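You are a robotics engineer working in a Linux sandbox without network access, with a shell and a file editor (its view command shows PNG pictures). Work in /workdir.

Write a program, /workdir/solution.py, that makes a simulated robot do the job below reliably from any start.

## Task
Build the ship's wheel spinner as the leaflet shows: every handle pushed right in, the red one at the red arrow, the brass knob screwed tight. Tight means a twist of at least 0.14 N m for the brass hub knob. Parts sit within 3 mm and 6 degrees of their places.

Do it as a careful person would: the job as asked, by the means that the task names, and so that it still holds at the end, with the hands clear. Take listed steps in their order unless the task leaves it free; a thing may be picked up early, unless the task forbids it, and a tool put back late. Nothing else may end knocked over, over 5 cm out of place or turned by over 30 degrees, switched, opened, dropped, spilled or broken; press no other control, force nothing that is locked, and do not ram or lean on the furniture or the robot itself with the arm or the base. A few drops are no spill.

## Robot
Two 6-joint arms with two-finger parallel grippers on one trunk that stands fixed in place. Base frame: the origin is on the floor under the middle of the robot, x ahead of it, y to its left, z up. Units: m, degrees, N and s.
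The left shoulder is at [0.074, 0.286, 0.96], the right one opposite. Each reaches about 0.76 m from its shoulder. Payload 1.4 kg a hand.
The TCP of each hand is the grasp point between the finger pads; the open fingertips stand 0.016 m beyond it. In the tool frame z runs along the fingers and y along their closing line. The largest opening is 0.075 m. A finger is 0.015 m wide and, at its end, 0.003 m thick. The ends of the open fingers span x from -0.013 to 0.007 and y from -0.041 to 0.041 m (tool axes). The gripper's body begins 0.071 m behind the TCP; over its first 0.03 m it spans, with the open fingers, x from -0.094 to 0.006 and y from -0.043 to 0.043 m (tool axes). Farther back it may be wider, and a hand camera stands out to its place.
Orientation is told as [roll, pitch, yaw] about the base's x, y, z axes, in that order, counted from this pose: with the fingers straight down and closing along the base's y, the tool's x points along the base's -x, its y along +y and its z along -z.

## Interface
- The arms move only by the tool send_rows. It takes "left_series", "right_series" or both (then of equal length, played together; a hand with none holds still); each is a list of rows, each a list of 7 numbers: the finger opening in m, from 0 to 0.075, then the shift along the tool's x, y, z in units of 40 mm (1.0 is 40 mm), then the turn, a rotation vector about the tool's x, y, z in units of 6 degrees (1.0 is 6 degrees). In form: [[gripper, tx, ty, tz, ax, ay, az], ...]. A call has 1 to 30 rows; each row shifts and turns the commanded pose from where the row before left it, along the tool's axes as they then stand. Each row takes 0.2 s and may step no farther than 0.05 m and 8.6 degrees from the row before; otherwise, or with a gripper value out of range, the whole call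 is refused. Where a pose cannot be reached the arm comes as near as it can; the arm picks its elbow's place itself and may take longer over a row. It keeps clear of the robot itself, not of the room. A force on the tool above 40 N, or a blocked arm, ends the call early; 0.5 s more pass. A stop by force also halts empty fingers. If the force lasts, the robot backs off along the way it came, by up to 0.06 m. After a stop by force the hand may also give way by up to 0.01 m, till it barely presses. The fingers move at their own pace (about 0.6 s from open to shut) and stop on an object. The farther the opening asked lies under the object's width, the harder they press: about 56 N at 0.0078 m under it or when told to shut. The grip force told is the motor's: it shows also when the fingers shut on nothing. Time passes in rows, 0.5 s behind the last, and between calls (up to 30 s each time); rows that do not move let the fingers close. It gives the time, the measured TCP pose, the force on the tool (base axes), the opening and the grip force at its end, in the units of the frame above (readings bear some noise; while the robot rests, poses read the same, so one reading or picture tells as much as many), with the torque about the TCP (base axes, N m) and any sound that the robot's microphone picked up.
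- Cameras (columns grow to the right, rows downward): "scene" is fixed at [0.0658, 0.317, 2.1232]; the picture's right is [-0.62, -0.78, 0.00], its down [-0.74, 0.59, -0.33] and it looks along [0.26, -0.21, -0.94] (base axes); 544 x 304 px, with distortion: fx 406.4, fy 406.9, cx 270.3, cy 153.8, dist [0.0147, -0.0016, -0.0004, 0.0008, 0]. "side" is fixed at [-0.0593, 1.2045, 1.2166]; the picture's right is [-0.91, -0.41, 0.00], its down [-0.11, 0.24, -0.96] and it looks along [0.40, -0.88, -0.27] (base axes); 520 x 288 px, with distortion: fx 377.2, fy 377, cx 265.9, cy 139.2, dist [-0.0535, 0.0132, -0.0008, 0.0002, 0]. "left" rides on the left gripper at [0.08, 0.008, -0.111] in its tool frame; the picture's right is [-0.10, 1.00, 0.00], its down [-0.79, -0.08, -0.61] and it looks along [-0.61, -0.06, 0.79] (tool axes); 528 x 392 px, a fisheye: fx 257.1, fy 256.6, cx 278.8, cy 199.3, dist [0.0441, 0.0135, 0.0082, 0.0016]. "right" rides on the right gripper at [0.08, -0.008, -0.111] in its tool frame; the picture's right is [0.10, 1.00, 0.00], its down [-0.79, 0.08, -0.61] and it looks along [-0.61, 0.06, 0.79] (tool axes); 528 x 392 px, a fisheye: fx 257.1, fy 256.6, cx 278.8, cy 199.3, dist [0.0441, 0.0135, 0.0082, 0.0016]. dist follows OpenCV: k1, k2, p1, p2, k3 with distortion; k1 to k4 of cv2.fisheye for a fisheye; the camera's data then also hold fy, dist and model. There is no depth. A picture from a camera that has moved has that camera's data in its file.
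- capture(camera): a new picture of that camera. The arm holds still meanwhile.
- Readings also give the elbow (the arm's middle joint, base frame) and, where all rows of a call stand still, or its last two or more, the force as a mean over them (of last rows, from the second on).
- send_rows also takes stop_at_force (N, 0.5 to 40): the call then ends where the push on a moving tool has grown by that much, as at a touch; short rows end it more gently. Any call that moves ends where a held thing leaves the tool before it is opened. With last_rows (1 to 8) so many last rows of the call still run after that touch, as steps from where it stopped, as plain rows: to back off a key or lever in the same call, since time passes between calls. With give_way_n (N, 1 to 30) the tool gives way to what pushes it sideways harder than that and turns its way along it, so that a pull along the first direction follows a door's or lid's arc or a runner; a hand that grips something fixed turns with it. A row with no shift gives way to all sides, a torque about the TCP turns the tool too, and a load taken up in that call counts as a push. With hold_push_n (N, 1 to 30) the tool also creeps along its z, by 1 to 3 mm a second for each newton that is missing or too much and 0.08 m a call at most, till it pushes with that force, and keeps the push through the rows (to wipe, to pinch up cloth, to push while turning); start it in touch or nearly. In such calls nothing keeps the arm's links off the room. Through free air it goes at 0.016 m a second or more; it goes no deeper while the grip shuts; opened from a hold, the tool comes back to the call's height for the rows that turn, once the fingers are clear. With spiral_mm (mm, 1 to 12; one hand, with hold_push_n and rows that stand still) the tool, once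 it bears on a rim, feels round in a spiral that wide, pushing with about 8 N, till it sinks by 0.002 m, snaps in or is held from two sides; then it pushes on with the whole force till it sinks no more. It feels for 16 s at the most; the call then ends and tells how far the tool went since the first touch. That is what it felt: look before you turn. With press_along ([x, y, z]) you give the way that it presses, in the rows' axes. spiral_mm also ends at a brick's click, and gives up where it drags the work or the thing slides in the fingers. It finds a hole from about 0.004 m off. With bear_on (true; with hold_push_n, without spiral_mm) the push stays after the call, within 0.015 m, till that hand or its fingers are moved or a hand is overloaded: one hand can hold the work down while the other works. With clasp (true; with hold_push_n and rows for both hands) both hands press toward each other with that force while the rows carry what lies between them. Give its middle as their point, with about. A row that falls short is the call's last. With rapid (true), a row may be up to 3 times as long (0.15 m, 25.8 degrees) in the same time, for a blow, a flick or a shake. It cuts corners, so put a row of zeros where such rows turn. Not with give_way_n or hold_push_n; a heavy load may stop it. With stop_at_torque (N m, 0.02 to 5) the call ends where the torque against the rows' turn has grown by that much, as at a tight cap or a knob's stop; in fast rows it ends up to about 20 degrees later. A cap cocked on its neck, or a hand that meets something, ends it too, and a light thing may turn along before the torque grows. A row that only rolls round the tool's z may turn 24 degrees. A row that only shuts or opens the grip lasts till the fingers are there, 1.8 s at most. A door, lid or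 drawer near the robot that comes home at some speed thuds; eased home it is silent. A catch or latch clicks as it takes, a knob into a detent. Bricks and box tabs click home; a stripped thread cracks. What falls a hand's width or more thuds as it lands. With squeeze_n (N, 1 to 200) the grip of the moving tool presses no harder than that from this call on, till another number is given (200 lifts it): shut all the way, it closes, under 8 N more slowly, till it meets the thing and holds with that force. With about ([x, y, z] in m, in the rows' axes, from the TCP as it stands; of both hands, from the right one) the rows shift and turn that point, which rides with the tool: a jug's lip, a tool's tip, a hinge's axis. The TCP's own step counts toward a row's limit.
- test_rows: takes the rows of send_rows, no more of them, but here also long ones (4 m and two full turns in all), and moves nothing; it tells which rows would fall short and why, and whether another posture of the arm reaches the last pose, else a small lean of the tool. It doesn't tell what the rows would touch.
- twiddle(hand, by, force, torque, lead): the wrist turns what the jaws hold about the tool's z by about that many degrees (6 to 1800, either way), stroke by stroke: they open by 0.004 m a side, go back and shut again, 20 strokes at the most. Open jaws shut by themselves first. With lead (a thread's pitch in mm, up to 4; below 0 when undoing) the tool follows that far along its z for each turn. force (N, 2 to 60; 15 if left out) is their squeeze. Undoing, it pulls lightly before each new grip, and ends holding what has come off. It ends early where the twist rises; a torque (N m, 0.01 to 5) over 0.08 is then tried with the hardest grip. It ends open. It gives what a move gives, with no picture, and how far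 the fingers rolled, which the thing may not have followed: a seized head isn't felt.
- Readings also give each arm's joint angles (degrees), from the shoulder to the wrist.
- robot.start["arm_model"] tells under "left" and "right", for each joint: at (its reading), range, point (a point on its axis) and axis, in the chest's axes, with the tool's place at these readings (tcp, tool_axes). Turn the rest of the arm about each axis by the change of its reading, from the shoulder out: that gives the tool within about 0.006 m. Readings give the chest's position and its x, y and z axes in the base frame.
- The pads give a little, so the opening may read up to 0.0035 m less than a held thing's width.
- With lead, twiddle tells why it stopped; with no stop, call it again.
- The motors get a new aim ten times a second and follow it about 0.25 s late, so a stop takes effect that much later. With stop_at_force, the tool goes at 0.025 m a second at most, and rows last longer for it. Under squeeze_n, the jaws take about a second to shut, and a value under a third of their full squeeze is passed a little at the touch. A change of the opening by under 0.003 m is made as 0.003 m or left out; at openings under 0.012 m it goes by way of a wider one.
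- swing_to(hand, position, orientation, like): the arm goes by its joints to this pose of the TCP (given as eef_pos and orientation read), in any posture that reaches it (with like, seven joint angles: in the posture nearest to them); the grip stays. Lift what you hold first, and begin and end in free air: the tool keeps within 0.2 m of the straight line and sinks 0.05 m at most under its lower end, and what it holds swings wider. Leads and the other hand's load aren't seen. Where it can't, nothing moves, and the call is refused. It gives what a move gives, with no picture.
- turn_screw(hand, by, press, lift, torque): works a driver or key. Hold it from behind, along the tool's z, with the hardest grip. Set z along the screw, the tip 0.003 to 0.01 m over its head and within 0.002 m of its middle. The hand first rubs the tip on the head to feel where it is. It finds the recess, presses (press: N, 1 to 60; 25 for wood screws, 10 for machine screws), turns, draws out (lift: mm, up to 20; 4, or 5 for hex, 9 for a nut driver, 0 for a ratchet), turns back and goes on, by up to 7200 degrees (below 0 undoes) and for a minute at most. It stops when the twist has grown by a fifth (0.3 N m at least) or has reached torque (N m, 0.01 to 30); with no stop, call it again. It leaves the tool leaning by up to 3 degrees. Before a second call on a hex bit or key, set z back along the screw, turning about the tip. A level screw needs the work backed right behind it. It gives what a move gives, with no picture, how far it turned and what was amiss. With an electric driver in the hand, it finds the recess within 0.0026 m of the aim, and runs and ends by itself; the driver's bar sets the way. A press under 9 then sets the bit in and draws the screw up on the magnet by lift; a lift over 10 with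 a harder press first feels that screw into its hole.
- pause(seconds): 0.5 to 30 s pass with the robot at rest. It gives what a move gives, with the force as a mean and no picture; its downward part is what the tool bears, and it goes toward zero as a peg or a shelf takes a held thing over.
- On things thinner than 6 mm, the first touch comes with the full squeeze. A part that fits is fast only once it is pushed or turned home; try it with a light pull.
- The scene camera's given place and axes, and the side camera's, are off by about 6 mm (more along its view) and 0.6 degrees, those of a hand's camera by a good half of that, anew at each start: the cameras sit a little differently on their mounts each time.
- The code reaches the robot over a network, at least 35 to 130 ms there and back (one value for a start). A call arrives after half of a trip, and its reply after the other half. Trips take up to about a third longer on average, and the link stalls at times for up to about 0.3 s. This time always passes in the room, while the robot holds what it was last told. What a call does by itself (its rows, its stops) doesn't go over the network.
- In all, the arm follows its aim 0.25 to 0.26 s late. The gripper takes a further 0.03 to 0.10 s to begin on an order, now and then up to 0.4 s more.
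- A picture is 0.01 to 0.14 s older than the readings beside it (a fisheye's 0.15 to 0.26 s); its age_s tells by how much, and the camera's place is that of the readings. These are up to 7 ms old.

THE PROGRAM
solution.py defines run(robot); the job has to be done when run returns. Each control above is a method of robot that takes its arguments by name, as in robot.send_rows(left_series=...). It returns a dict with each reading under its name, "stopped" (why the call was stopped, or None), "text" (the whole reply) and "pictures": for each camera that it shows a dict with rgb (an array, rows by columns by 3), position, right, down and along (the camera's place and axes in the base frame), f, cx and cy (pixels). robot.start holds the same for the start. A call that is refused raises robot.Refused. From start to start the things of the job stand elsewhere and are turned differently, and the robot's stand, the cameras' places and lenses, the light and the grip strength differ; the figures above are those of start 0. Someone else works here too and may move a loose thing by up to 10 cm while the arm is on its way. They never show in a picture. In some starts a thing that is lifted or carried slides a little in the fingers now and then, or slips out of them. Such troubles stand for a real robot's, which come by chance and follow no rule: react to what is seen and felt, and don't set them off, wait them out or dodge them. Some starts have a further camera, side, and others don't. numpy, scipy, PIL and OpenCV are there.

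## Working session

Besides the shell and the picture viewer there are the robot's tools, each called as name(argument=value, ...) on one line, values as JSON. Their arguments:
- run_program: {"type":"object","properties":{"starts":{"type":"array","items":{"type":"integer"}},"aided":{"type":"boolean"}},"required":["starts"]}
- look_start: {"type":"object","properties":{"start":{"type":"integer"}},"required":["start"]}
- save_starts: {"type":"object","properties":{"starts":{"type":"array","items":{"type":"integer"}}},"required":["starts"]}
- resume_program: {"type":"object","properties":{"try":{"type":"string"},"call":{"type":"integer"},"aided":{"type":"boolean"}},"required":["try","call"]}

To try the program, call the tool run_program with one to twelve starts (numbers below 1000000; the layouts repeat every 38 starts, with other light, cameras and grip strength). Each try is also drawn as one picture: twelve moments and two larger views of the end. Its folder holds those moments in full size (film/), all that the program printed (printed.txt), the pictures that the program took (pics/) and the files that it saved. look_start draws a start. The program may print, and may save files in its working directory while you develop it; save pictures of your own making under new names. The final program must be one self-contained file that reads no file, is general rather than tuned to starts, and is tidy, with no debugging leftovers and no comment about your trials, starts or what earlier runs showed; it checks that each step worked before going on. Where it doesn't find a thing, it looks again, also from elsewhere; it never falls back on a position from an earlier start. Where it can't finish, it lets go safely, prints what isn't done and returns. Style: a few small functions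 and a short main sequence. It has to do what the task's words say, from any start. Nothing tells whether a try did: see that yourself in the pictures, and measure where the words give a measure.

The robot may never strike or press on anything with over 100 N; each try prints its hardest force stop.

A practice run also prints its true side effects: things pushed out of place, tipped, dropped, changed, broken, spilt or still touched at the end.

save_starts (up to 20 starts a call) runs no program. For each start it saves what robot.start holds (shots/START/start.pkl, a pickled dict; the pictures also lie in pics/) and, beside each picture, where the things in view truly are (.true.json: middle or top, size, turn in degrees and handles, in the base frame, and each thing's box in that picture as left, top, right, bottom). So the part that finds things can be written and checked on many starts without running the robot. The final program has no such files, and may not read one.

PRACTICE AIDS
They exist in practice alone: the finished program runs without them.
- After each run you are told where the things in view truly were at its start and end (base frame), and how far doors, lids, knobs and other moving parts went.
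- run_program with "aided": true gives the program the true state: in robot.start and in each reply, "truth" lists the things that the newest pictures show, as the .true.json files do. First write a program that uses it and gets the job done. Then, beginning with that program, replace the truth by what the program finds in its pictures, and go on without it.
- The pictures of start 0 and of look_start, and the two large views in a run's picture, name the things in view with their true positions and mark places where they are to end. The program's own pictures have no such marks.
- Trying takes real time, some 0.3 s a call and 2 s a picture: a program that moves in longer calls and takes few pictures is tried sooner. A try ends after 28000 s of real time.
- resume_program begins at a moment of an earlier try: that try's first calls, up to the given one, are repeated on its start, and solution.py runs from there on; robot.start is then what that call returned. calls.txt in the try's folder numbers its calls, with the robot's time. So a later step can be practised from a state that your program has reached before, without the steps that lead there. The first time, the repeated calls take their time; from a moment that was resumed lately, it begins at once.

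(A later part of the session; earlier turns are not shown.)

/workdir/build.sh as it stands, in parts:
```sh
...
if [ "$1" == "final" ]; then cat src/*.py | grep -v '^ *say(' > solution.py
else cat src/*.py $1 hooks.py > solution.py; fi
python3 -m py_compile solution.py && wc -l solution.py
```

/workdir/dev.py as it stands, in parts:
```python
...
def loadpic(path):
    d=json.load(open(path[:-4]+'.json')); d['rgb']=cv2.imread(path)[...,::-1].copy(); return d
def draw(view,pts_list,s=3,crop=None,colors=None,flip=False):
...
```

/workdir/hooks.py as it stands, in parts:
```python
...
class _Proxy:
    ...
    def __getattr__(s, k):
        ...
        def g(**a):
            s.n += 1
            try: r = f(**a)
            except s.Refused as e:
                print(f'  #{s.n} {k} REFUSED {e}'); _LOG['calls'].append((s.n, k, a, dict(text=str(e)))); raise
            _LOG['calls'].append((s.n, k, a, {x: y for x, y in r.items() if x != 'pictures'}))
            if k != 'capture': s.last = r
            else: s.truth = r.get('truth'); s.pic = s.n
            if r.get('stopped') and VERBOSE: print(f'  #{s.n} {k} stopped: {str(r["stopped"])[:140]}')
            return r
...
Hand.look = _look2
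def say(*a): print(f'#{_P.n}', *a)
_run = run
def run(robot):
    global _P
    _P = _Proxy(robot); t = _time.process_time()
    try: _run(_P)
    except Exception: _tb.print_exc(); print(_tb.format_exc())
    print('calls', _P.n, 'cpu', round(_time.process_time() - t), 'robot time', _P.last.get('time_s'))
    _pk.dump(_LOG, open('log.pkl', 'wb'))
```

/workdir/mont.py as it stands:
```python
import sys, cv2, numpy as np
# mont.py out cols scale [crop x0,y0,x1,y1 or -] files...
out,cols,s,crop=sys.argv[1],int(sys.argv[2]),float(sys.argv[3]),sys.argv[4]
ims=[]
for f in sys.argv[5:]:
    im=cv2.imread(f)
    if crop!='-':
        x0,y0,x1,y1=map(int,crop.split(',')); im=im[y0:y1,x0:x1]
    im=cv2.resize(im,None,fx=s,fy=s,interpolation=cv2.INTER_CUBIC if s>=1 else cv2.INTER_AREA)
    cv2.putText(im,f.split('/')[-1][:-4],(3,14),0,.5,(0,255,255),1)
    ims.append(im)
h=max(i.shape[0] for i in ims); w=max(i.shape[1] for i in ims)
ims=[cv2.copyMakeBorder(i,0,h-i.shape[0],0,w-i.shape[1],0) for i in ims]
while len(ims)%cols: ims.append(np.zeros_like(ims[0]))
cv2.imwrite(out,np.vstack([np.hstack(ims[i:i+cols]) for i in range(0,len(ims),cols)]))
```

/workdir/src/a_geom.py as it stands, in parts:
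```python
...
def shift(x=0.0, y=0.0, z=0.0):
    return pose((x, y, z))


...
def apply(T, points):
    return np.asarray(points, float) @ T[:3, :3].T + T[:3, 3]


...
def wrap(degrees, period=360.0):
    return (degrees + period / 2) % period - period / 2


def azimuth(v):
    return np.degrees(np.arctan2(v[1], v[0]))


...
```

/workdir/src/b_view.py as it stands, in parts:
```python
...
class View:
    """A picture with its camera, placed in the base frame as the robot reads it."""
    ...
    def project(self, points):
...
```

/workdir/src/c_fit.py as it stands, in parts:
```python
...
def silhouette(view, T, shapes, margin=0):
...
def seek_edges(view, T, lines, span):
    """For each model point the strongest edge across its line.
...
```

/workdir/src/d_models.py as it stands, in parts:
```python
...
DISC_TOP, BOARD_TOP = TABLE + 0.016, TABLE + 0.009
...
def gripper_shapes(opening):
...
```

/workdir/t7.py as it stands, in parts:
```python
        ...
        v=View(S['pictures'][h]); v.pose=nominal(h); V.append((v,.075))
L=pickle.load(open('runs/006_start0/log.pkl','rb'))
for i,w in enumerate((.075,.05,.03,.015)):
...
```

run_program(starts=[0,6,10,15,22,26,8,3], aided=true)

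```text
start 0: the program ran to its end; ended at 18 s after 15 calls; force stops 0; side effects: none; picture: runs/007_start0/film.png
truly, at the start (base frame, m): numbered spinner base middle [0.515, 0.097, 0.797], turned -84.0 degrees; ship wheel middle [0.475, 0.397, 0.78], turned -86.0 degrees; wheel handle middle [0.432, -0.152, 0.788], turned 172.0 degrees; wheel handle middle [0.432, -0.277, 0.788], turned 172.0 degrees; wheel handle middle [0.49, -0.152, 0.788], turned 172.0 degrees; red wheel handle middle [0.49, -0.277, 0.788], turned 172.0 degrees; wheel handle middle [0.548, -0.152, 0.788], turned 172.0 degrees; wheel handle middle [0.548, -0.277, 0.788], turned 172.0 degrees; brass hub knob middle [0.625, -0.181, 0.781], turned -116.0 degrees; handle board middle [0.512, -0.215, 0.773], turned -90.0 degrees
truly, at the end (base frame, m): numbered spinner base middle [0.515, 0.097, 0.797], turned -84.0 degrees; ship wheel middle [0.475, 0.397, 0.78], turned -86.0 degrees; wheel handle middle [0.432, -0.152, 0.788], turned 172.0 degrees; wheel handle middle [0.432, -0.277, 0.788], turned 172.0 degrees; wheel handle middle [0.49, -0.152, 0.788], turned 172.0 degrees; red wheel handle middle [0.49, -0.277, 0.788], turned 172.0 degrees; wheel handle middle [0.548, -0.152, 0.788], turned 172.0 degrees; wheel handle middle [0.548, -0.277, 0.788], turned 172.0 degrees; brass hub knob middle [0.625, -0.181, 0.781], turned -116.0 degrees; handle board middle [0.512, -0.215, 0.773], turned -90.0 degrees; wheel board middle [0.499, 0.446, 0.771], turned -89.0 degrees; striped menu card middle [0.727, -0.354, 0.799], turned -121.0 degrees; side plate middle [0.48, -0.64, 0.77], turned -90.0 degrees; wrapped lifebuoy biscuit middle [0.744, -0.487, 0.831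], turned -119.0 degrees; wrapped lifebuoy biscuit middle [0.745, -0.486, 0.813], turned -122.0 degrees; wrapped sailboat biscuit middle [0.745, -0.487, 0.795], turned -123.0 degrees
left 7.590772126874484 [44.1, 17.3, 0.0, 81.9, 80.4, 90.3, 43.9]
right 1.662101109116037 [24.4, 5.2, 0.0, 88.3, 86.2, 89.7, 24.2]
#3 right 29.0 [11.5, -10.3, 0.0, 113.4, 59.3, 90.6, 1.8] 0.0009
#6 left 29.8 [25.9, -0.8, 0.0, 105.2, 58.1, 93.5, 10.7] 0.002
#9 left 26.0 [-24.6, -5.7, 0.0, 108.9, 62.0, 86.2, -14.3] 0.0029
#12 right 30.1 [29.2, 0.2, 0.0, 103.7, 57.7, 91.3, 3.6] 0.002
#15 right 39.2 [-1.0, 2.4, 0.0, 115.0, 49.2, 78.7, -39.3] 0.001
[(np.float64(0.98), [82.1, 7.9, -112.5]), (np.float64(0.95), [82.0, 7.9, -112.0]), (np.float64(0.95), [81.9, 7.9, -112.5])]
[(np.float64(0.92), [77.3, -8.4, -109.3]), (np.float64(0.96), [77.3, -8.5, -108.9]), (np.float64(0.95), [77.2, -8.4, -109.1]), (np.float64(0.89), [77.1, -8.4, -108.9])]
calls 15 cpu 1 robot time 17.9

start 6: the program ran to its end; ended at 19 s after 15 calls; force stops 0; side effects: none; picture: runs/007_start6/film.png
truly, at the start (base frame, m): numbered spinner base middle [0.546, 0.034, 0.797], turned -179.0 degrees; ship wheel middle [0.49, 0.29, 0.78], turned -3.0 degrees; wheel handle middle [0.417, -0.186, 0.788], turned 177.0 degrees; wheel handle middle [0.427, -0.311, 0.788], turned 177.0 degrees; wheel handle middle [0.474, -0.182, 0.788], turned 177.0 degrees; red wheel handle middle [0.485, -0.306, 0.788], turned 177.0 degrees; wheel handle middle [0.532, -0.177, 0.788], turned 177.0 degrees; wheel handle middle [0.543, -0.301, 0.788], turned 177.0 degrees; brass hub knob middle [0.587, -0.191, 0.781], turned 95.0 degrees; side plate middle [0.48, -0.69, 0.77], turned -90.0 degrees; handle board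 middle [0.502, -0.243, 0.773], turned -85.0 degrees
truly, at the end (base frame, m): numbered spinner base middle [0.546, 0.034, 0.797], turned -179.0 degrees; ship wheel middle [0.49, 0.29, 0.78], turned -3.0 degrees; wheel handle middle [0.417, -0.186, 0.788], turned 177.0 degrees; wheel handle middle [0.427, -0.311, 0.788], turned 177.0 degrees; wheel handle middle [0.474, -0.182, 0.788], turned 177.0 degrees; red wheel handle middle [0.485, -0.306, 0.788], turned 177.0 degrees; wheel handle middle [0.532, -0.177, 0.788], turned 177.0 degrees; wheel handle middle [0.543, -0.301, 0.788], turned 177.0 degrees; brass hub knob middle [0.587, -0.191, 0.781], turned 95.0 degrees; handle board middle [0.502, -0.243, 0.773], turned -85.0 degrees; wheel board middle [0.5, 0.382, 0.771], turned -89.0 degrees; striped menu card middle [0.727, -0.404, 0.799], turned -121.0 degrees; side plate middle [0.48, -0.69, 0.77], turned -90.0 degrees
left 8.186980017324146 [42.4, 13.8, 0.0, 86.3, 79.7, 89.6, 42.1]
right 10.275541116285595 [-44.1, 2.8, 0.0, 99.2, 77.7, 90.5, -43.9]
#3 right 29.0 [11.4, -10.7, 0.0, 113.7, 59.4, 90.0, 1.0] 0.0017
#6 left 29.8 [26.0, -1.2, 0.0, 105.4, 58.3, 93.5, 10.9] 0.0023
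#9 left 26.0 [-24.6, -5.7, 0.0, 109.2, 61.3, 86.2, -14.3] 0.0037
#12 right 30.1 [29.0, 1.0, 0.0, 103.0, 57.9, 91.5, 4.0] 0.0021
#15 right 39.2 [-1.1, 1.9, 0.0, 115.9, 48.3, 78.6, -39.6] 0.0017
[(np.float64(0.88), [77.1, 9.6, -108.7]), (np.float64(0.98), [76.9, 9.4, -108.6]), (np.float64(0.92), [77.1, 9.4, -108.8])]
[(np.float64(0.97), [82.7, -8.4, -119.3]), (np.float64(0.88), [82.9, -8.6, -120.3]), (np.float64(0.83), [82.7, -8.3, -120.1]), (np.float64(0.92), [82.6, -8.5, -119.7])]
calls 15 cpu 1 robot time 19.3

start 10: the program ran to its end; ended at 20 s after 15 calls; force stops 0; side effects: none; picture: runs/007_start10/film.png
truly, at the start (base frame, m): numbered spinner base middle [0.538, 0.197, 0.797], turned -92.0 degrees; ship wheel middle [0.494, 0.567, 0.78], turned 3.0 degrees; wheel handle middle [0.422, -0.048, 0.788], turned 170.0 degrees; wheel handle middle [0.417, -0.173, 0.788], turned 170.0 degrees; wheel handle middle [0.479, -0.05, 0.788], turned 170.0 degrees; red wheel handle middle [0.475, -0.175, 0.788], turned 170.0 degrees; wheel handle middle [0.537, -0.052, 0.788], turned 170.0 degrees; wheel handle middle [0.533, -0.177, 0.788], turned 170.0 degrees; brass hub knob middle [0.588, -0.087, 0.781], turned -92.0 degrees; side plate middle [0.48, -0.54, 0.77], turned -90.0 degrees; handle board middle [0.499, -0.114, 0.773], turned -92.0 degrees
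truly, at the end (base frame, m): numbered spinner base middle [0.538, 0.197, 0.797], turned -92.0 degrees; ship wheel middle [0.494, 0.567, 0.78], turned 3.0 degrees; wheel handle middle [0.422, -0.048, 0.788], turned 170.0 degrees; wheel handle middle [0.417, -0.173, 0.788], turned 170.0 degrees; wheel handle middle [0.479, -0.05, 0.788], turned 170.0 degrees; red wheel handle middle [0.475, -0.175, 0.788], turned 170.0 degrees; wheel handle middle [0.537, -0.052, 0.788], turned 170.0 degrees; wheel handle middle [0.533, -0.177, 0.788], turned 170.0 degrees; brass hub knob middle [0.588, -0.087, 0.781], turned -92.0 degrees; handle board middle [0.499, -0.114, 0.773], turned -92.0 degrees; side plate middle [0.48, -0.54, 0.77], turned -90.0 degrees; wheel board middle [0.499, 0.512, 0.771], turned -93.0 degrees; striped menu card middle [0.727, -0.254, 0.799], turned -121.0 degrees; wrapped lifebuoy biscuit middle [0.744, -0.387, 0.831], turned -119.0 degrees; wrapped lifebuoy biscuit middle [0.745, -0.386, 0.813], turned -122.0 degrees
left 7.453997122193542 [31.8, 17.2, 0.0, 82.0, 80.4, 89.8, 31.5]
right 10.29758639238446 [-30.9, 4.3, 0.0, 97.9, 77.6, 90.4, -30.6]
#3 right 29.0 [11.4, -11.1, 0.0, 114.2, 59.2, 90.1, 1.2] 0.0023
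#6 left 29.7 [26.2, -0.9, 0.0, 105.2, 58.4, 93.6, 11.1] 0.0018
#9 left 25.9 [-25.0, -5.7, 0.0, 109.7, 61.1, 85.8, -14.4] 0.0035
#12 right 30.0 [29.2, 1.4, 0.0, 103.1, 57.5, 91.4, 4.0] 0.0027
#15 right 39.2 [-1.2, 2.0, 0.0, 115.3, 48.8, 78.8, -39.5] 0.0018
[(np.float64(0.91), [75.1, 8.9, -112.0]), (np.float64(0.84), [75.2, 9.0, -111.8]), (np.float64(0.7), [75.3, 8.9, -112.2])]
[(np.float64(0.92), [75.8, -11.5, -108.9]), (np.float64(0.95), [75.9, -11.5, -109.4]), (np.float64(0.88), [76.1, -11.5, -109.7]), (np.float64(0.92), [75.8, -11.5, -108.9])]
calls 15 cpu 2 robot time 19.5

start 15: the program ran to its end; ended at 18 s after 16 calls; force stops 0; side effects: none; picture: runs/007_start15/film.png
truly, at the start (base frame, m): numbered spinner base middle [0.513, 0.004, 0.797], turned -81.0 degrees; ship wheel middle [0.433, 0.298, 0.78], turned 25.0 degrees; wheel handle middle [0.418, -0.245, 0.788], turned 172.0 degrees; wheel handle middle [0.417, -0.37, 0.788], turned 172.0 degrees; wheel handle middle [0.476, -0.245, 0.788], turned 172.0 degrees; red wheel handle middle [0.475, -0.37, 0.788], turned 172.0 degrees; wheel handle middle [0.534, -0.245, 0.788], turned 172.0 degrees; wheel handle middle [0.533, -0.37, 0.788], turned 172.0 degrees; brass hub knob middle [0.586, -0.279, 0.781], turned -90.0 degrees; handle board middle [0.498, -0.308, 0.773], turned -90.0 degrees
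truly, at the end (base frame, m): numbered spinner base middle [0.513, 0.004, 0.797], turned -81.0 degrees; ship wheel middle [0.433, 0.298, 0.78], turned 25.0 degrees; wheel handle middle [0.418, -0.245, 0.788], turned 172.0 degrees; wheel handle middle [0.417, -0.37, 0.788], turned 172.0 degrees; wheel handle middle [0.476, -0.245, 0.788], turned 172.0 degrees; red wheel handle middle [0.475, -0.37, 0.788], turned 172.0 degrees; wheel handle middle [0.534, -0.245, 0.788], turned 172.0 degrees; wheel handle middle [0.533, -0.37, 0.788], turned 172.0 degrees; brass hub knob middle [0.586, -0.279, 0.781], turned -90.0 degrees; handle board middle [0.498, -0.308, 0.773], turned -90.0 degrees; wheel board middle [0.5, 0.362, 0.771], turned -92.0 degrees; striped menu card middle [0.727, -0.404, 0.799], turned -121.0 degrees; side plate middle [0.48, -0.69, 0.77], turned -90.0 degrees
left 6.793608144227392 [45.0, 19.1, 0.0, 79.5, 81.1, 90.3, 44.7]
right 10.002102392382781 [6.4, 0.6, 0.0, 101.4, 77.8, 89.7, 6.2]
#3 right 29.0 [11.4, -10.6, 0.0, 113.9, 59.0, 90.4, 1.8] 0.0005
#6 left 29.8 [26.0, -0.5, 0.0, 104.2, 59.1, 93.8, 10.7] 0.0018
#9 left 26.0 [-24.8, -5.7, 0.0, 109.8, 61.1, 85.6, -14.2] 0.0032
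#12 right 30.1 [29.5, 0.6, 0.0, 103.6, 57.6, 91.2, 3.6] 0.0019
#16 right 39.2 [-1.3, 2.2, 0.0, 115.4, 48.8, 78.1, -39.9] 0.0007
[(np.float64(0.89), [75.8, 10.1, -108.9]), (np.float64(0.91), [75.7, 10.1, -108.8]), (np.float64(0.98), [76.0, 10.0, -109.4])]
[(np.float64(0.92), [85.1, -8.5, -117.2]), (np.float64(0.98), [84.9, -8.5, -116.9]), (np.float64(0.96), [85.0, -8.4, -117.2]), (np.float64(0.96), [84.8, -8.4, -116.8])]
calls 16 cpu 1 robot time 18.0

start 22: the program ran to its end; ended at 19 s after 16 calls; force stops 0; side effects: none; picture: runs/007_start22/film.png
truly, at the start (base frame, m): numbered spinner base middle [0.405, 0.017, 0.797], turned 172.0 degrees; ship wheel middle [0.392, 0.268, 0.78], turned 180.0 degrees; wheel handle middle [0.329, -0.224, 0.788], turned 173.0 degrees; wheel handle middle [0.331, -0.349, 0.788], turned 173.0 degrees; wheel handle middle [0.387, -0.223, 0.788], turned 173.0 degrees; red wheel handle middle [0.389, -0.348, 0.788], turned 173.0 degrees; wheel handle middle [0.445, -0.221, 0.788], turned 173.0 degrees; wheel handle middle [0.447, -0.346, 0.788], turned 173.0 degrees; brass hub knob middle [0.497, -0.254, 0.781], turned -89.0 degrees; handle board middle [0.41, -0.285, 0.773], turned -89.0 degrees; spinner leaflet middle [0.67, 0.03, 0.893], turned -90.0 degrees; striped menu card middle [0.627, -0.404, 0.799], turned -121.0 degrees; wheel board middle [0.401, 0.364, 0.771], turned -92.0 degrees
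truly, at the end (base frame, m): numbered spinner base middle [0.405, 0.017, 0.797], turned 172.0 degrees; ship wheel middle [0.392, 0.268, 0.78], turned 180.0 degrees; wheel handle middle [0.329, -0.224, 0.788], turned 173.0 degrees; wheel handle middle [0.331, -0.349, 0.788], turned 173.0 degrees; wheel handle middle [0.387, -0.223, 0.788], turned 173.0 degrees; red wheel handle middle [0.389, -0.348, 0.788], turned 173.0 degrees; wheel handle middle [0.445, -0.221, 0.788], turned 173.0 degrees; wheel handle middle [0.447, -0.346, 0.788], turned 173.0 degrees; brass hub knob middle [0.497, -0.254, 0.781], turned -89.0 degrees; handle board middle [0.41, -0.285, 0.773], turned -89.0 degrees; wheel board middle [0.401, 0.364, 0.771], turned -92.0 degrees; striped menu card middle [0.627, -0.404, 0.799], turned -121.0 degrees; wrapped lifebuoy biscuit middle [0.644, -0.537, 0.831], turned -119.0 degrees; wrapped whale biscuit middle [0.704, -0.435, 0.831], turned -119.0 degrees; wrapped whale biscuit middle [0.704, -0.435, 0.813], turned -119.0 degrees; striped menu card middle [0.644, 0.406, 0.802], turned -55.0 degrees
left 3.7992557700478358 [48.1, 25.8, 0.0, 69.9, 84.1, 90.2, 47.8]
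right 9.810649144719605 [3.8, -2.5, 0.0, 104.3, 78.1, 89.8, 3.6]
#3 right 29.0 [11.2, -10.7, 0.0, 113.7, 59.3, 90.1, 1.6] 0.0008
#6 left 29.8 [26.4, -1.2, 0.0, 105.6, 58.1, 94.0, 11.3] 0.0026
#10 left 26.0 [-24.3, -5.5, 0.0, 109.1, 62.1, 86.3, -14.2] 0.002
#13 right 30.1 [29.4, 0.9, 0.0, 103.2, 57.7, 91.5, 3.7] 0.0009
#16 right 39.2 [-1.3, 2.0, 0.0, 115.3, 48.9, 78.6, -39.4] 0.0017
[(np.float64(0.68), [77.6, 9.2, -112.3]), (np.float64(0.78), [77.4, 9.5, -110.2]), (np.float64(0.79), [77.5, 9.2, -111.0])]
[(np.float64(0.83), [81.6, -8.9, -111.3]), (np.float64(0.8), [81.4, -8.9, -110.5]), (np.float64(0.78), [81.2, -8.9, -110.9]), (np.float64(0.84), [81.5, -8.8, -111.1])]
calls 16 cpu 1 robot time 19.2

start 26: the program ran to its end; ended at 19 s after 15 calls; force stops 0; side effects: none; picture: runs/007_start26/film.png
truly, at the start (base frame, m): numbered spinner base middle [0.396, 0.038, 0.797], turned -91.0 degrees; ship wheel middle [0.36, 0.334, 0.78], turned -22.0 degrees; wheel handle middle [0.329, -0.224, 0.788], turned 167.0 degrees; wheel handle middle [0.318, -0.348, 0.788], turned 167.0 degrees; wheel handle middle [0.387, -0.229, 0.788], turned 167.0 degrees; red wheel handle middle [0.375, -0.353, 0.788], turned 167.0 degrees; wheel handle middle [0.445, -0.234, 0.788], turned 167.0 degrees; wheel handle middle [0.433, -0.359, 0.788], turned 167.0 degrees; brass hub knob middle [0.484, -0.264, 0.781], turned -78.0 degrees; handle board middle [0.403, -0.294, 0.773], turned -95.0 degrees; striped menu card middle [0.627, -0.404, 0.799], turned -121.0 degrees; wheel board middle [0.398, 0.339, 0.771], turned -90.0 degrees; spinner leaflet middle [0.67, 0.03, 0.893], turned -90.0 degrees; side plate middle [0.38, -0.69, 0.77], turned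 -90.0 degrees; wrapped lifebuoy biscuit middle [0.644, -0.537, 0.831], turned -119.0 degrees; wrapped lifebuoy biscuit middle [0.645, -0.536, 0.813], turned -122.0 degrees
truly, at the end (base frame, m): numbered spinner base middle [0.396, 0.038, 0.797], turned -91.0 degrees; ship wheel middle [0.36, 0.334, 0.78], turned -22.0 degrees; wheel handle middle [0.329, -0.224, 0.788], turned 167.0 degrees; wheel handle middle [0.318, -0.348, 0.788], turned 167.0 degrees; wheel handle middle [0.387, -0.229, 0.788], turned 167.0 degrees; red wheel handle middle [0.375, -0.353, 0.788], turned 167.0 degrees; wheel handle middle [0.445, -0.234, 0.788], turned 167.0 degrees; wheel handle middle [0.433, -0.359, 0.788], turned 167.0 degrees; brass hub knob middle [0.484, -0.264, 0.781], turned -78.0 degrees; handle board middle [0.403, -0.294, 0.773], turned -95.0 degrees; wheel board middle [0.398, 0.339, 0.771], turned -90.0 degrees; striped menu card middle [0.627, -0.404, 0.799], turned -121.0 degrees; wrapped whale biscuit middle [0.704, -0.435, 0.831], turned -119.0 degrees; wrapped lifebuoy biscuit middle [0.644, -0.537, 0.831], turned -119.0 degrees; wrapped whale biscuit middle [0.704, -0.435, 0.813], turned -119.0 degrees; wrapped lifebuoy biscuit middle [0.645, -0.536, 0.813], turned -122.0 degrees
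left 4.860229071744243 [47.2, 23.7, 0.0, 73.2, 83.0, 89.6, 46.9]
right 10.065058690007902 [-6.0, 1.3, 0.0, 100.7, 77.8, 89.7, -6.3]
#3 right 29.0 [11.4, -10.5, 0.0, 113.8, 59.3, 90.1, 1.2] 0.0018
#6 left 29.7 [26.2, -1.2, 0.0, 105.5, 58.2, 93.8, 10.7] 0.002
#9 left 25.9 [-24.6, -6.0, 0.0, 109.6, 61.5, 86.0, -13.7] 0.002
#12 right 30.0 [29.1, 0.7, 0.0, 103.3, 57.7, 91.6, 4.0] 0.0021
#15 right 39.2 [-1.1, 2.3, 0.0, 115.0, 48.9, 78.5, -39.2] 0.0012
[(np.float64(0.79), [78.0, 4.0, -114.9]), (np.float64(0.97), [77.8, 4.0, -114.6]), (np.float64(0.9), [77.8, 4.0, -114.7])]
[(np.float64(0.98), [82.1, -4.4, -111.5]), (np.float64(0.99), [82.6, -4.4, -111.2]), (np.float64(0.95), [82.2, -4.5, -111.7]), (np.float64(0.82), [82.7, -4.4, -112.2])]
calls 15 cpu 1 robot time 18.6

start 8: the program ran to its end; ended at 17 s after 15 calls; force stops 0; side effects: none; picture: runs/007_start8/film.png
truly, at the start (base frame, m): numbered spinner base middle [0.415, 0.215, 0.797], turned 93.0 degrees; ship wheel middle [0.453, 0.556, 0.78], turned 61.0 degrees; wheel handle middle [0.357, -0.031, 0.788], turned 173.0 degrees; wheel handle middle [0.359, -0.156, 0.788], turned 173.0 degrees; wheel handle middle [0.415, -0.03, 0.788], turned 173.0 degrees; red wheel handle middle [0.417, -0.155, 0.788], turned 173.0 degrees; wheel handle middle [0.473, -0.029, 0.788], turned 173.0 degrees; wheel handle middle [0.475, -0.154, 0.788], turned 173.0 degrees; brass hub knob middle [0.525, -0.061, 0.781], turned -89.0 degrees; handle board middle [0.438, -0.093, 0.773], turned -89.0 degrees; spinner leaflet middle [0.72, 0.23, 0.893], turned -90.0 degrees; striped menu card middle [0.677, -0.204, 0.799], turned -121.0 degrees; wheel board middle [0.453, 0.556, 0.771], turned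 -89.0 degrees; side plate middle [0.43, -0.49, 0.77], turned -90.0 degrees
truly, at the end (base frame, m): numbered spinner base middle [0.415, 0.215, 0.797], turned 93.0 degrees; ship wheel middle [0.453, 0.556, 0.78], turned 61.0 degrees; wheel handle middle [0.357, -0.031, 0.788], turned 173.0 degrees; wheel handle middle [0.359, -0.156, 0.788], turned 173.0 degrees; wheel handle middle [0.415, -0.03, 0.788], turned 173.0 degrees; red wheel handle middle [0.417, -0.155, 0.788], turned 173.0 degrees; wheel handle middle [0.473, -0.029, 0.788], turned 173.0 degrees; wheel handle middle [0.475, -0.154, 0.788], turned 173.0 degrees; brass hub knob middle [0.525, -0.061, 0.781], turned -89.0 degrees; side plate middle [0.43, -0.49, 0.77], turned -90.0 degrees; handle board middle [0.438, -0.093, 0.773], turned -89.0 degrees; wheel board middle [0.453, 0.556, 0.771], turned -89.0 degrees; wrapped lifebuoy biscuit middle [0.694, -0.337, 0.831], turned -119.0 degrees; striped menu card middle [0.677, -0.204, 0.799], turned -121.0 degrees; wrapped lifebuoy biscuit middle [0.695, -0.336, 0.813], turned -122.0 degrees; wrapped whale biscuit middle [0.754, -0.235, 0.831], turned -119.0 degrees
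left 8.611536270094689 [14.9, 11.6, 0.0, 89.0, 79.3, 90.3, 14.6]
right 7.696261786078082 [31.0, 15.6, 0.0, 83.9, 80.2, 90.2, 30.7]
#3 right 29.1 [11.6, -10.5, 0.0, 113.6, 59.4, 90.8, 1.7] 0.0005
#6 left 29.8 [26.3, -0.6, 0.0, 104.6, 58.7, 93.2, 11.3] 0.0028
#9 left 26.0 [-25.2, -5.9, 0.0, 110.0, 60.7, 86.2, -14.9] 0.0043
#12 right 30.1 [29.5, 0.7, 0.0, 103.6, 57.6, 91.3, 3.8] 0.0016
#15 right 39.3 [-1.2, 2.1, 0.0, 115.3, 48.6, 78.7, -39.0] 0.0012
[(np.float64(0.97), [78.0, 8.2, -111.5]), (np.float64(0.94), [77.9, 8.1, -111.2]), (np.float64(0.92), [78.1, 8.1, -111.1])]
[(np.float64(0.97), [83.7, -6.8, -111.8]), (np.float64(0.98), [83.8, -6.8, -111.8]), (np.float64(0.98), [83.8, -6.8, -111.7]), (np.float64(0.89), [83.8, -6.8, -111.8])]
calls 15 cpu 1 robot time 17.4

start 3: the program ran to its end; ended at 17 s after 15 calls; force stops 0; side effects: none; picture: runs/007_start3/film.png
truly, at the start (base frame, m): numbered spinner base middle [0.371, 0.093, 0.797], turned 130.0 degrees; ship wheel middle [0.37, 0.449, 0.78], turned 156.0 degrees; wheel handle middle [0.332, -0.152, 0.788], turned 172.0 degrees; wheel handle middle [0.332, -0.277, 0.788], turned 172.0 degrees; wheel handle middle [0.39, -0.152, 0.788], turned 172.0 degrees; red wheel handle middle [0.39, -0.277, 0.788], turned 172.0 degrees; wheel handle middle [0.448, -0.152, 0.788], turned 172.0 degrees; wheel handle middle [0.448, -0.277, 0.788], turned 172.0 degrees; brass hub knob middle [0.515, -0.19, 0.781], turned 177.0 degrees; handle board middle [0.412, -0.215, 0.773], turned -90.0 degrees; striped menu card middle [0.627, -0.354, 0.799], turned -121.0 degrees; spinner leaflet middle [0.67, 0.08, 0.893], turned -90.0 degrees; wrapped lifebuoy biscuit middle [0.644, -0.487,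 0.831], turned -119.0 degrees; wrapped whale biscuit middle [0.704, -0.385, 0.831], turned -119.0 degrees; wrapped lifebuoy biscuit middle [0.645, -0.486, 0.813], turned -122.0 degrees; wheel board middle [0.412, 0.415, 0.771], turned -90.0 degrees
truly, at the end (base frame, m): numbered spinner base middle [0.371, 0.093, 0.797], turned 130.0 degrees; ship wheel middle [0.37, 0.449, 0.78], turned 156.0 degrees; wheel handle middle [0.332, -0.152, 0.788], turned 172.0 degrees; wheel handle middle [0.332, -0.277, 0.788], turned 172.0 degrees; wheel handle middle [0.39, -0.152, 0.788], turned 172.0 degrees; red wheel handle middle [0.39, -0.277, 0.788], turned 172.0 degrees; wheel handle middle [0.448, -0.152, 0.788], turned 172.0 degrees; wheel handle middle [0.448, -0.277, 0.788], turned 172.0 degrees; brass hub knob middle [0.515, -0.19, 0.781], turned 177.0 degrees; handle board middle [0.412, -0.215, 0.773], turned -90.0 degrees; wheel board middle [0.412, 0.415, 0.771], turned -90.0 degrees; striped menu card middle [0.627, -0.354, 0.799], turned -121.0 degrees; wrapped lifebuoy biscuit middle [0.644, -0.487, 0.831], turned -119.0 degrees; wrapped lifebuoy biscuit middle [0.645, -0.486, 0.813], turned -122.0 degrees; wrapped sailboat biscuit middle [0.645, -0.487, 0.795], turned -123.0 degrees; wrapped whale biscuit middle [0.704, -0.385, 0.831], turned -119.0 degrees
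left 7.697789760687982 [43.3, 15.6, 0.0, 84.0, 80.2, 90.2, 43.0]
right 2.2678667251564377 [7.0, 10.0, 0.0, 84.4, 85.6, 89.7, 6.7]
#3 right 29.0 [11.4, -10.6, 0.0, 113.8, 59.1, 90.1, 1.5] 0.0011
#6 left 29.8 [26.0, -1.1, 0.0, 105.4, 58.2, 93.6, 10.9] 0.0016
#9 left 26.0 [-24.2, -5.4, 0.0, 109.1, 61.8, 86.4, -13.9] 0.003
#12 right 30.1 [29.1, 0.6, 0.0, 103.6, 57.7, 91.5, 3.6] 0.0012
#15 right 39.2 [-1.0, 2.0, 0.0, 115.3, 49.0, 78.9, -39.1] 0.0017
[(np.float64(0.97), [78.6, 9.0, -110.7]), (np.float64(0.98), [78.6, 9.0, -110.4]), (np.float64(0.89), [78.6, 9.0, -110.4])]
[(np.float64(0.98), [85.2, -7.6, -111.3]), (np.float64(0.99), [85.3, -7.7, -111.4]), (np.float64(0.98), [85.2, -7.6, -111.2]), (np.float64(0.96), [85.5, -7.6, -111.7])]
calls 15 cpu 1 robot time 17.3
```

```bash
cd /workdir && python3 - <<'EOF'
s=open('hooks.py').read()
s=s.replace("def say(*a): print(f'#{_P.n}', *a)","_F = None\ndef say(*a):\n    global _F\n    if _F is None: _F = open('log.txt', 'w')\n    print(f'#{_P.n}', *a, file=_F, flush=True)")
s=s.replace("print(f'  #{s.n} {k} REFUSED {e}')","say(f'  {k} REFUSED {e}')").replace("print(f'  #{s.n} {k} stopped: {str(r[\"stopped\"])[:140]}')","say(f'  {k} stopped: {str(r[\"stopped\"])[:160]}')")
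s=s.replace("_tb.print_exc(); print","print")
open('hooks.py','w').write(s)
EOF
ls runs/007_start0/pics | grep png | tr '\n' ' '; python3 mont.py v/a.png 5 0.7 - $(for s in 0 6 10 22; do ls runs/007_start$s/pics/0*.png | tail -5; done)
```

```text
000_left.png 000_right.png 000_scene.png 000_side.png 003_right.png 007_left.png 011_left.png 014_right.png 018_right.png 
```

View /workdir/v/a.png

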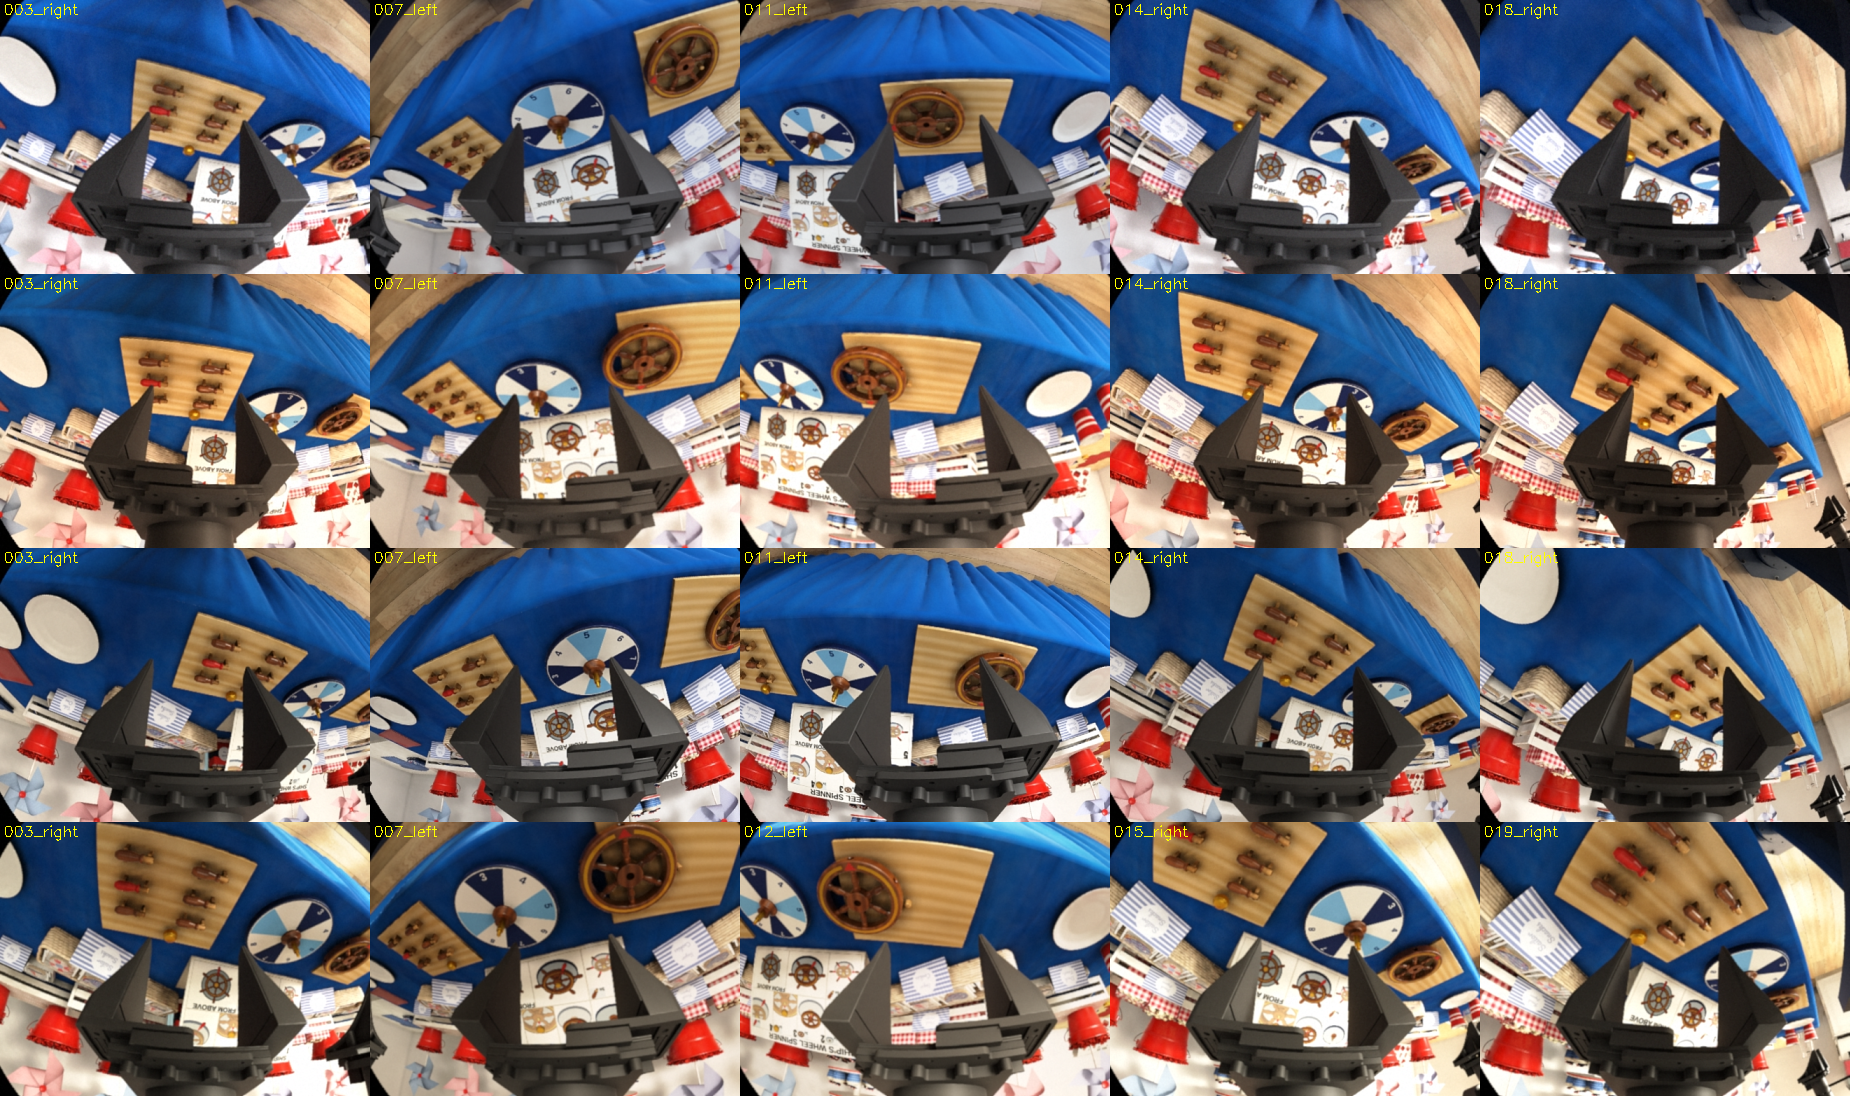

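```bash
cd /workdir && cat >> dev.py <<'EOF'
import time
class Run:
    def __init__(s,d):
        s.d=d if d.startswith('runs') else glob.glob(f'runs/{d}')[0]
        s.log=pickle.load(open(s.d+'/log.pkl','rb'))
        pics=[p for p in sorted(glob.glob(s.d+'/pics/*.png'),key=lambda p:int(p.split('/')[-1].split('_')[0])) if not p.split('/')[-1].startswith('000') and ('left' in p or 'right' in p)]
        s.notes={n['tag'][0]:n for n in s.log['notes']}
        s.files=dict(zip(s.notes,pics[-len(s.notes):]))
    def view(s,n,mask=True):
        note=s.notes[n]; v=View(loadpic(s.files[n])); v.pose=note['pose'].copy(); v.tool=note['tool']; v.width=note['width']; v.tag=note['tag']
        if mask:
            v.clear=1-silhouette(v,note['tool'],gripper_shapes(note['width']),3)
            yy,xx=np.indices(v.clear.shape); v.clear[np.hypot(xx-v.middle[0],yy-v.middle[1])>300]=0
            v.clear=cv2.erode(v.clear,np.ones((3,3)),borderValue=0)
        return v
    def truth(s,name):
        for n in s.notes.values():
            for t in n['truth'] or []:
                if t['name']==name: return t
    def fits(s,n): return [f for f in s.log['fits'] if f['tag'][0]==n]
    def show(s,n,scale=2,crop=None,last=True):
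        v=s.view(n); pts=[[],[]]
        F=s.fits(n)
        if last: F=list({f['model']:f for f in F}.values())
        for f in F:
            if f['model'] not in globals(): continue
            v.pose=f['pose']; v.clear=cv2.imdecode(f['clear'],0).astype(np.float32)/255
            p,e,nn,g=seek_edges(v,f['T'],globals()[f['model']](v,f['T']),2)
            uv=v.project(apply(f['T'],p)); m=g&(abs(np.sum((uv-e)*nn,1))<.8)
            pts[0]+=list(uv[m]); pts[1]+=list(uv[~m])
        im=np.ascontiguousarray(draw(v,pts,scale,crop))
        cv2.putText(im,f"{n} "+' '.join(f"{f['model'][:-6]} {f['q']:.2f}" for f in F),(3,14),0,.5,(0,255,255),1)
        return im
EOF
cat > t1.py <<'EOF'
exec(open('dev.py').read())
for s in (0,6,10,15,22,26,8,3):
    r=Run(f'runs/007_start{s}'); ns=list(r.notes)
    for i,name,f,near,reach in [(0,'handle board',find_board,shift(.46,-.2,BOARD_TOP),.2),(3,'handle board',find_board,shift(.46,-.2,BOARD_TOP),.2),(1,'numbered spinner base',find_base,shift(.46,.11,DISC_TOP),.22),(3,'numbered spinner base',find_base,shift(.46,.11,DISC_TOP),.22),(2,'ship wheel',find_wheel,shift(.43,.43,.791),.25)]:
        v=r.view(ns[i]); t=time.time(); T,q=f(v,near,reach); tr=r.truth(name)
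        print(s,i,name[:8],f'{q:.2f}',((T[:3,3]-[*tr['centre'][:2],near[2,3]])*1e3).round(0),np.degrees(np.cross(Z,T[:3,2]))[:2].round(1),round(wrap(azimuth(T[:3,0])-tr['yaw'])),f'{time.time()-t:.1f}s')
EOF
python3 t1.py
```

```text
0 0 handle b 0.95 [10. -2. 12.] [ 1.4 -2. ] 87 0.6s
0 3 handle b 0.97 [2. 7. 6.] [ 2.3 -1.5] 87 0.6s
0 1 numbered 0.99 [10. -7. 14.] [-4.1 -1.6] -108 1.2s
0 3 numbered 0.99 [15.  4. 20.] [ 2.9 -1.8] -115 1.1s
0 2 ship whe 0.85 [17. 14. 11.] [-1.2 -3.4] -175 0.9s
6 0 handle b 0.95 [ 9. 11.  9.] [-0.  -1.8] 92 0.6s
6 3 handle b 0.99 [11. 18.  6.] [ 0.9 -1.7] 92 0.6s
6 1 numbered 0.93 [-12.  -2. -12.] [2.1 1.3] -116 1.2s
6 3 numbered 0.92 [-1. 18. 13.] [ 1. -2.] -111 1.1s
6 2 ship whe 0.72 [-14. -11. -14.] [0.4 2.8] -5 0.9s
10 0 handle b 0.96 [ 4. 13. 12.] [ 2.  -1.3] 91 0.6s
10 3 handle b 0.98 [ 1. 17.  5.] [ 2.8 -0.3] 91 0.6s
10 1 numbered 1.00 [  9. -28.  13.] [-3.2 -2.4] -115 1.1s
10 3 numbered 0.30 [  -3. -250.    4.] [-0.4  9. ] 147 1.1s
10 2 ship whe 0.69 [28.  1. 20.] [ 0.2 -4.3] -112 0.9s
15 0 handle b 0.93 [5. 8. 4.] [ 0.3 -0.5] 91 0.6s
15 3 handle b 0.97 [ 6. 12. -0.] [ 1.  -0.3] 91 0.6s
15 1 numbered 1.00 [-6. -8. -1.] [-1.1  0.8] -113 1.1s
15 3 numbered 1.00 [-3. 12.  7.] [ 1.3 -0.6] -111 1.2s
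15 2 ship whe 0.76 [ 2. -6. -2.] [-0.4  0.3] 58 0.9s
22 0 handle b 0.99 [ 4. -3.  5.] [ 0.2 -1.4] 87 0.6s
22 3 handle b 0.98 [-3.  4.  2.] [ 1.1 -1.4] 87 0.6s
22 1 numbered 1.00 [4. 0. 0.] [ 0.6 -0.9] -113 1.1s
22 3 numbered 1.00 [14.  3.  9.] [ 1.1 -1.4] -115 1.1s
22 2 ship whe 0.80 [-2.  5. -9.] [2.8 0.9] -1 0.9s
26 0 handle b 0.99 [-2.  2. -2.] [1.9 0.2] 86 0.6s
26 3 handle b 1.00 [-12.   6.  -6.] [2.4 0.5] 85 0.6s
26 1 numbered 1.00 [ 1. -0. -4.] [0.5 0.2] -113 1.2s
26 3 numbered 1.00 [13.  5.  8.] [2.8 0.5] -116 1.2s
26 2 ship whe 0.89 [ 0. -1. -5.] [0.3 0.5] -1 0.9s
8 0 handle b 1.00 [8. 8. 9.] [ 1.4 -1.4] 90 0.6s
8 3 handle b 0.97 [ 3. 12.  5.] [ 1.9 -0.8] 90 0.6s
8 1 numbered 1.00 [-2.  0. -2.] [-0.5  0.8] 69 1.2s
8 3 numbered 1.00 [ 6. 13. 15.] [ 2.2 -1. ] 67 1.2s
8 2 ship whe 0.88 [-2.  3. -5.] [-0.6  0.7] 3 0.9s
3 0 handle b 0.96 [-7.  5. -5.] [1.6 2.4] 90 0.6s
3 3 handle b 0.95 [-8.  2. -7.] [1.2 2.6] 90 0.6s
3 1 numbered 1.00 [ 2. 10. -6.] [2.2 0.7] -112 1.1s
3 3 numbered 0.99 [-7.  0.  3.] [1.4 2.7] -112 1.1s
3 2 ship whe 0.92 [-10.   6.  -5.] [1.9 3.4] 0 0.9s
```

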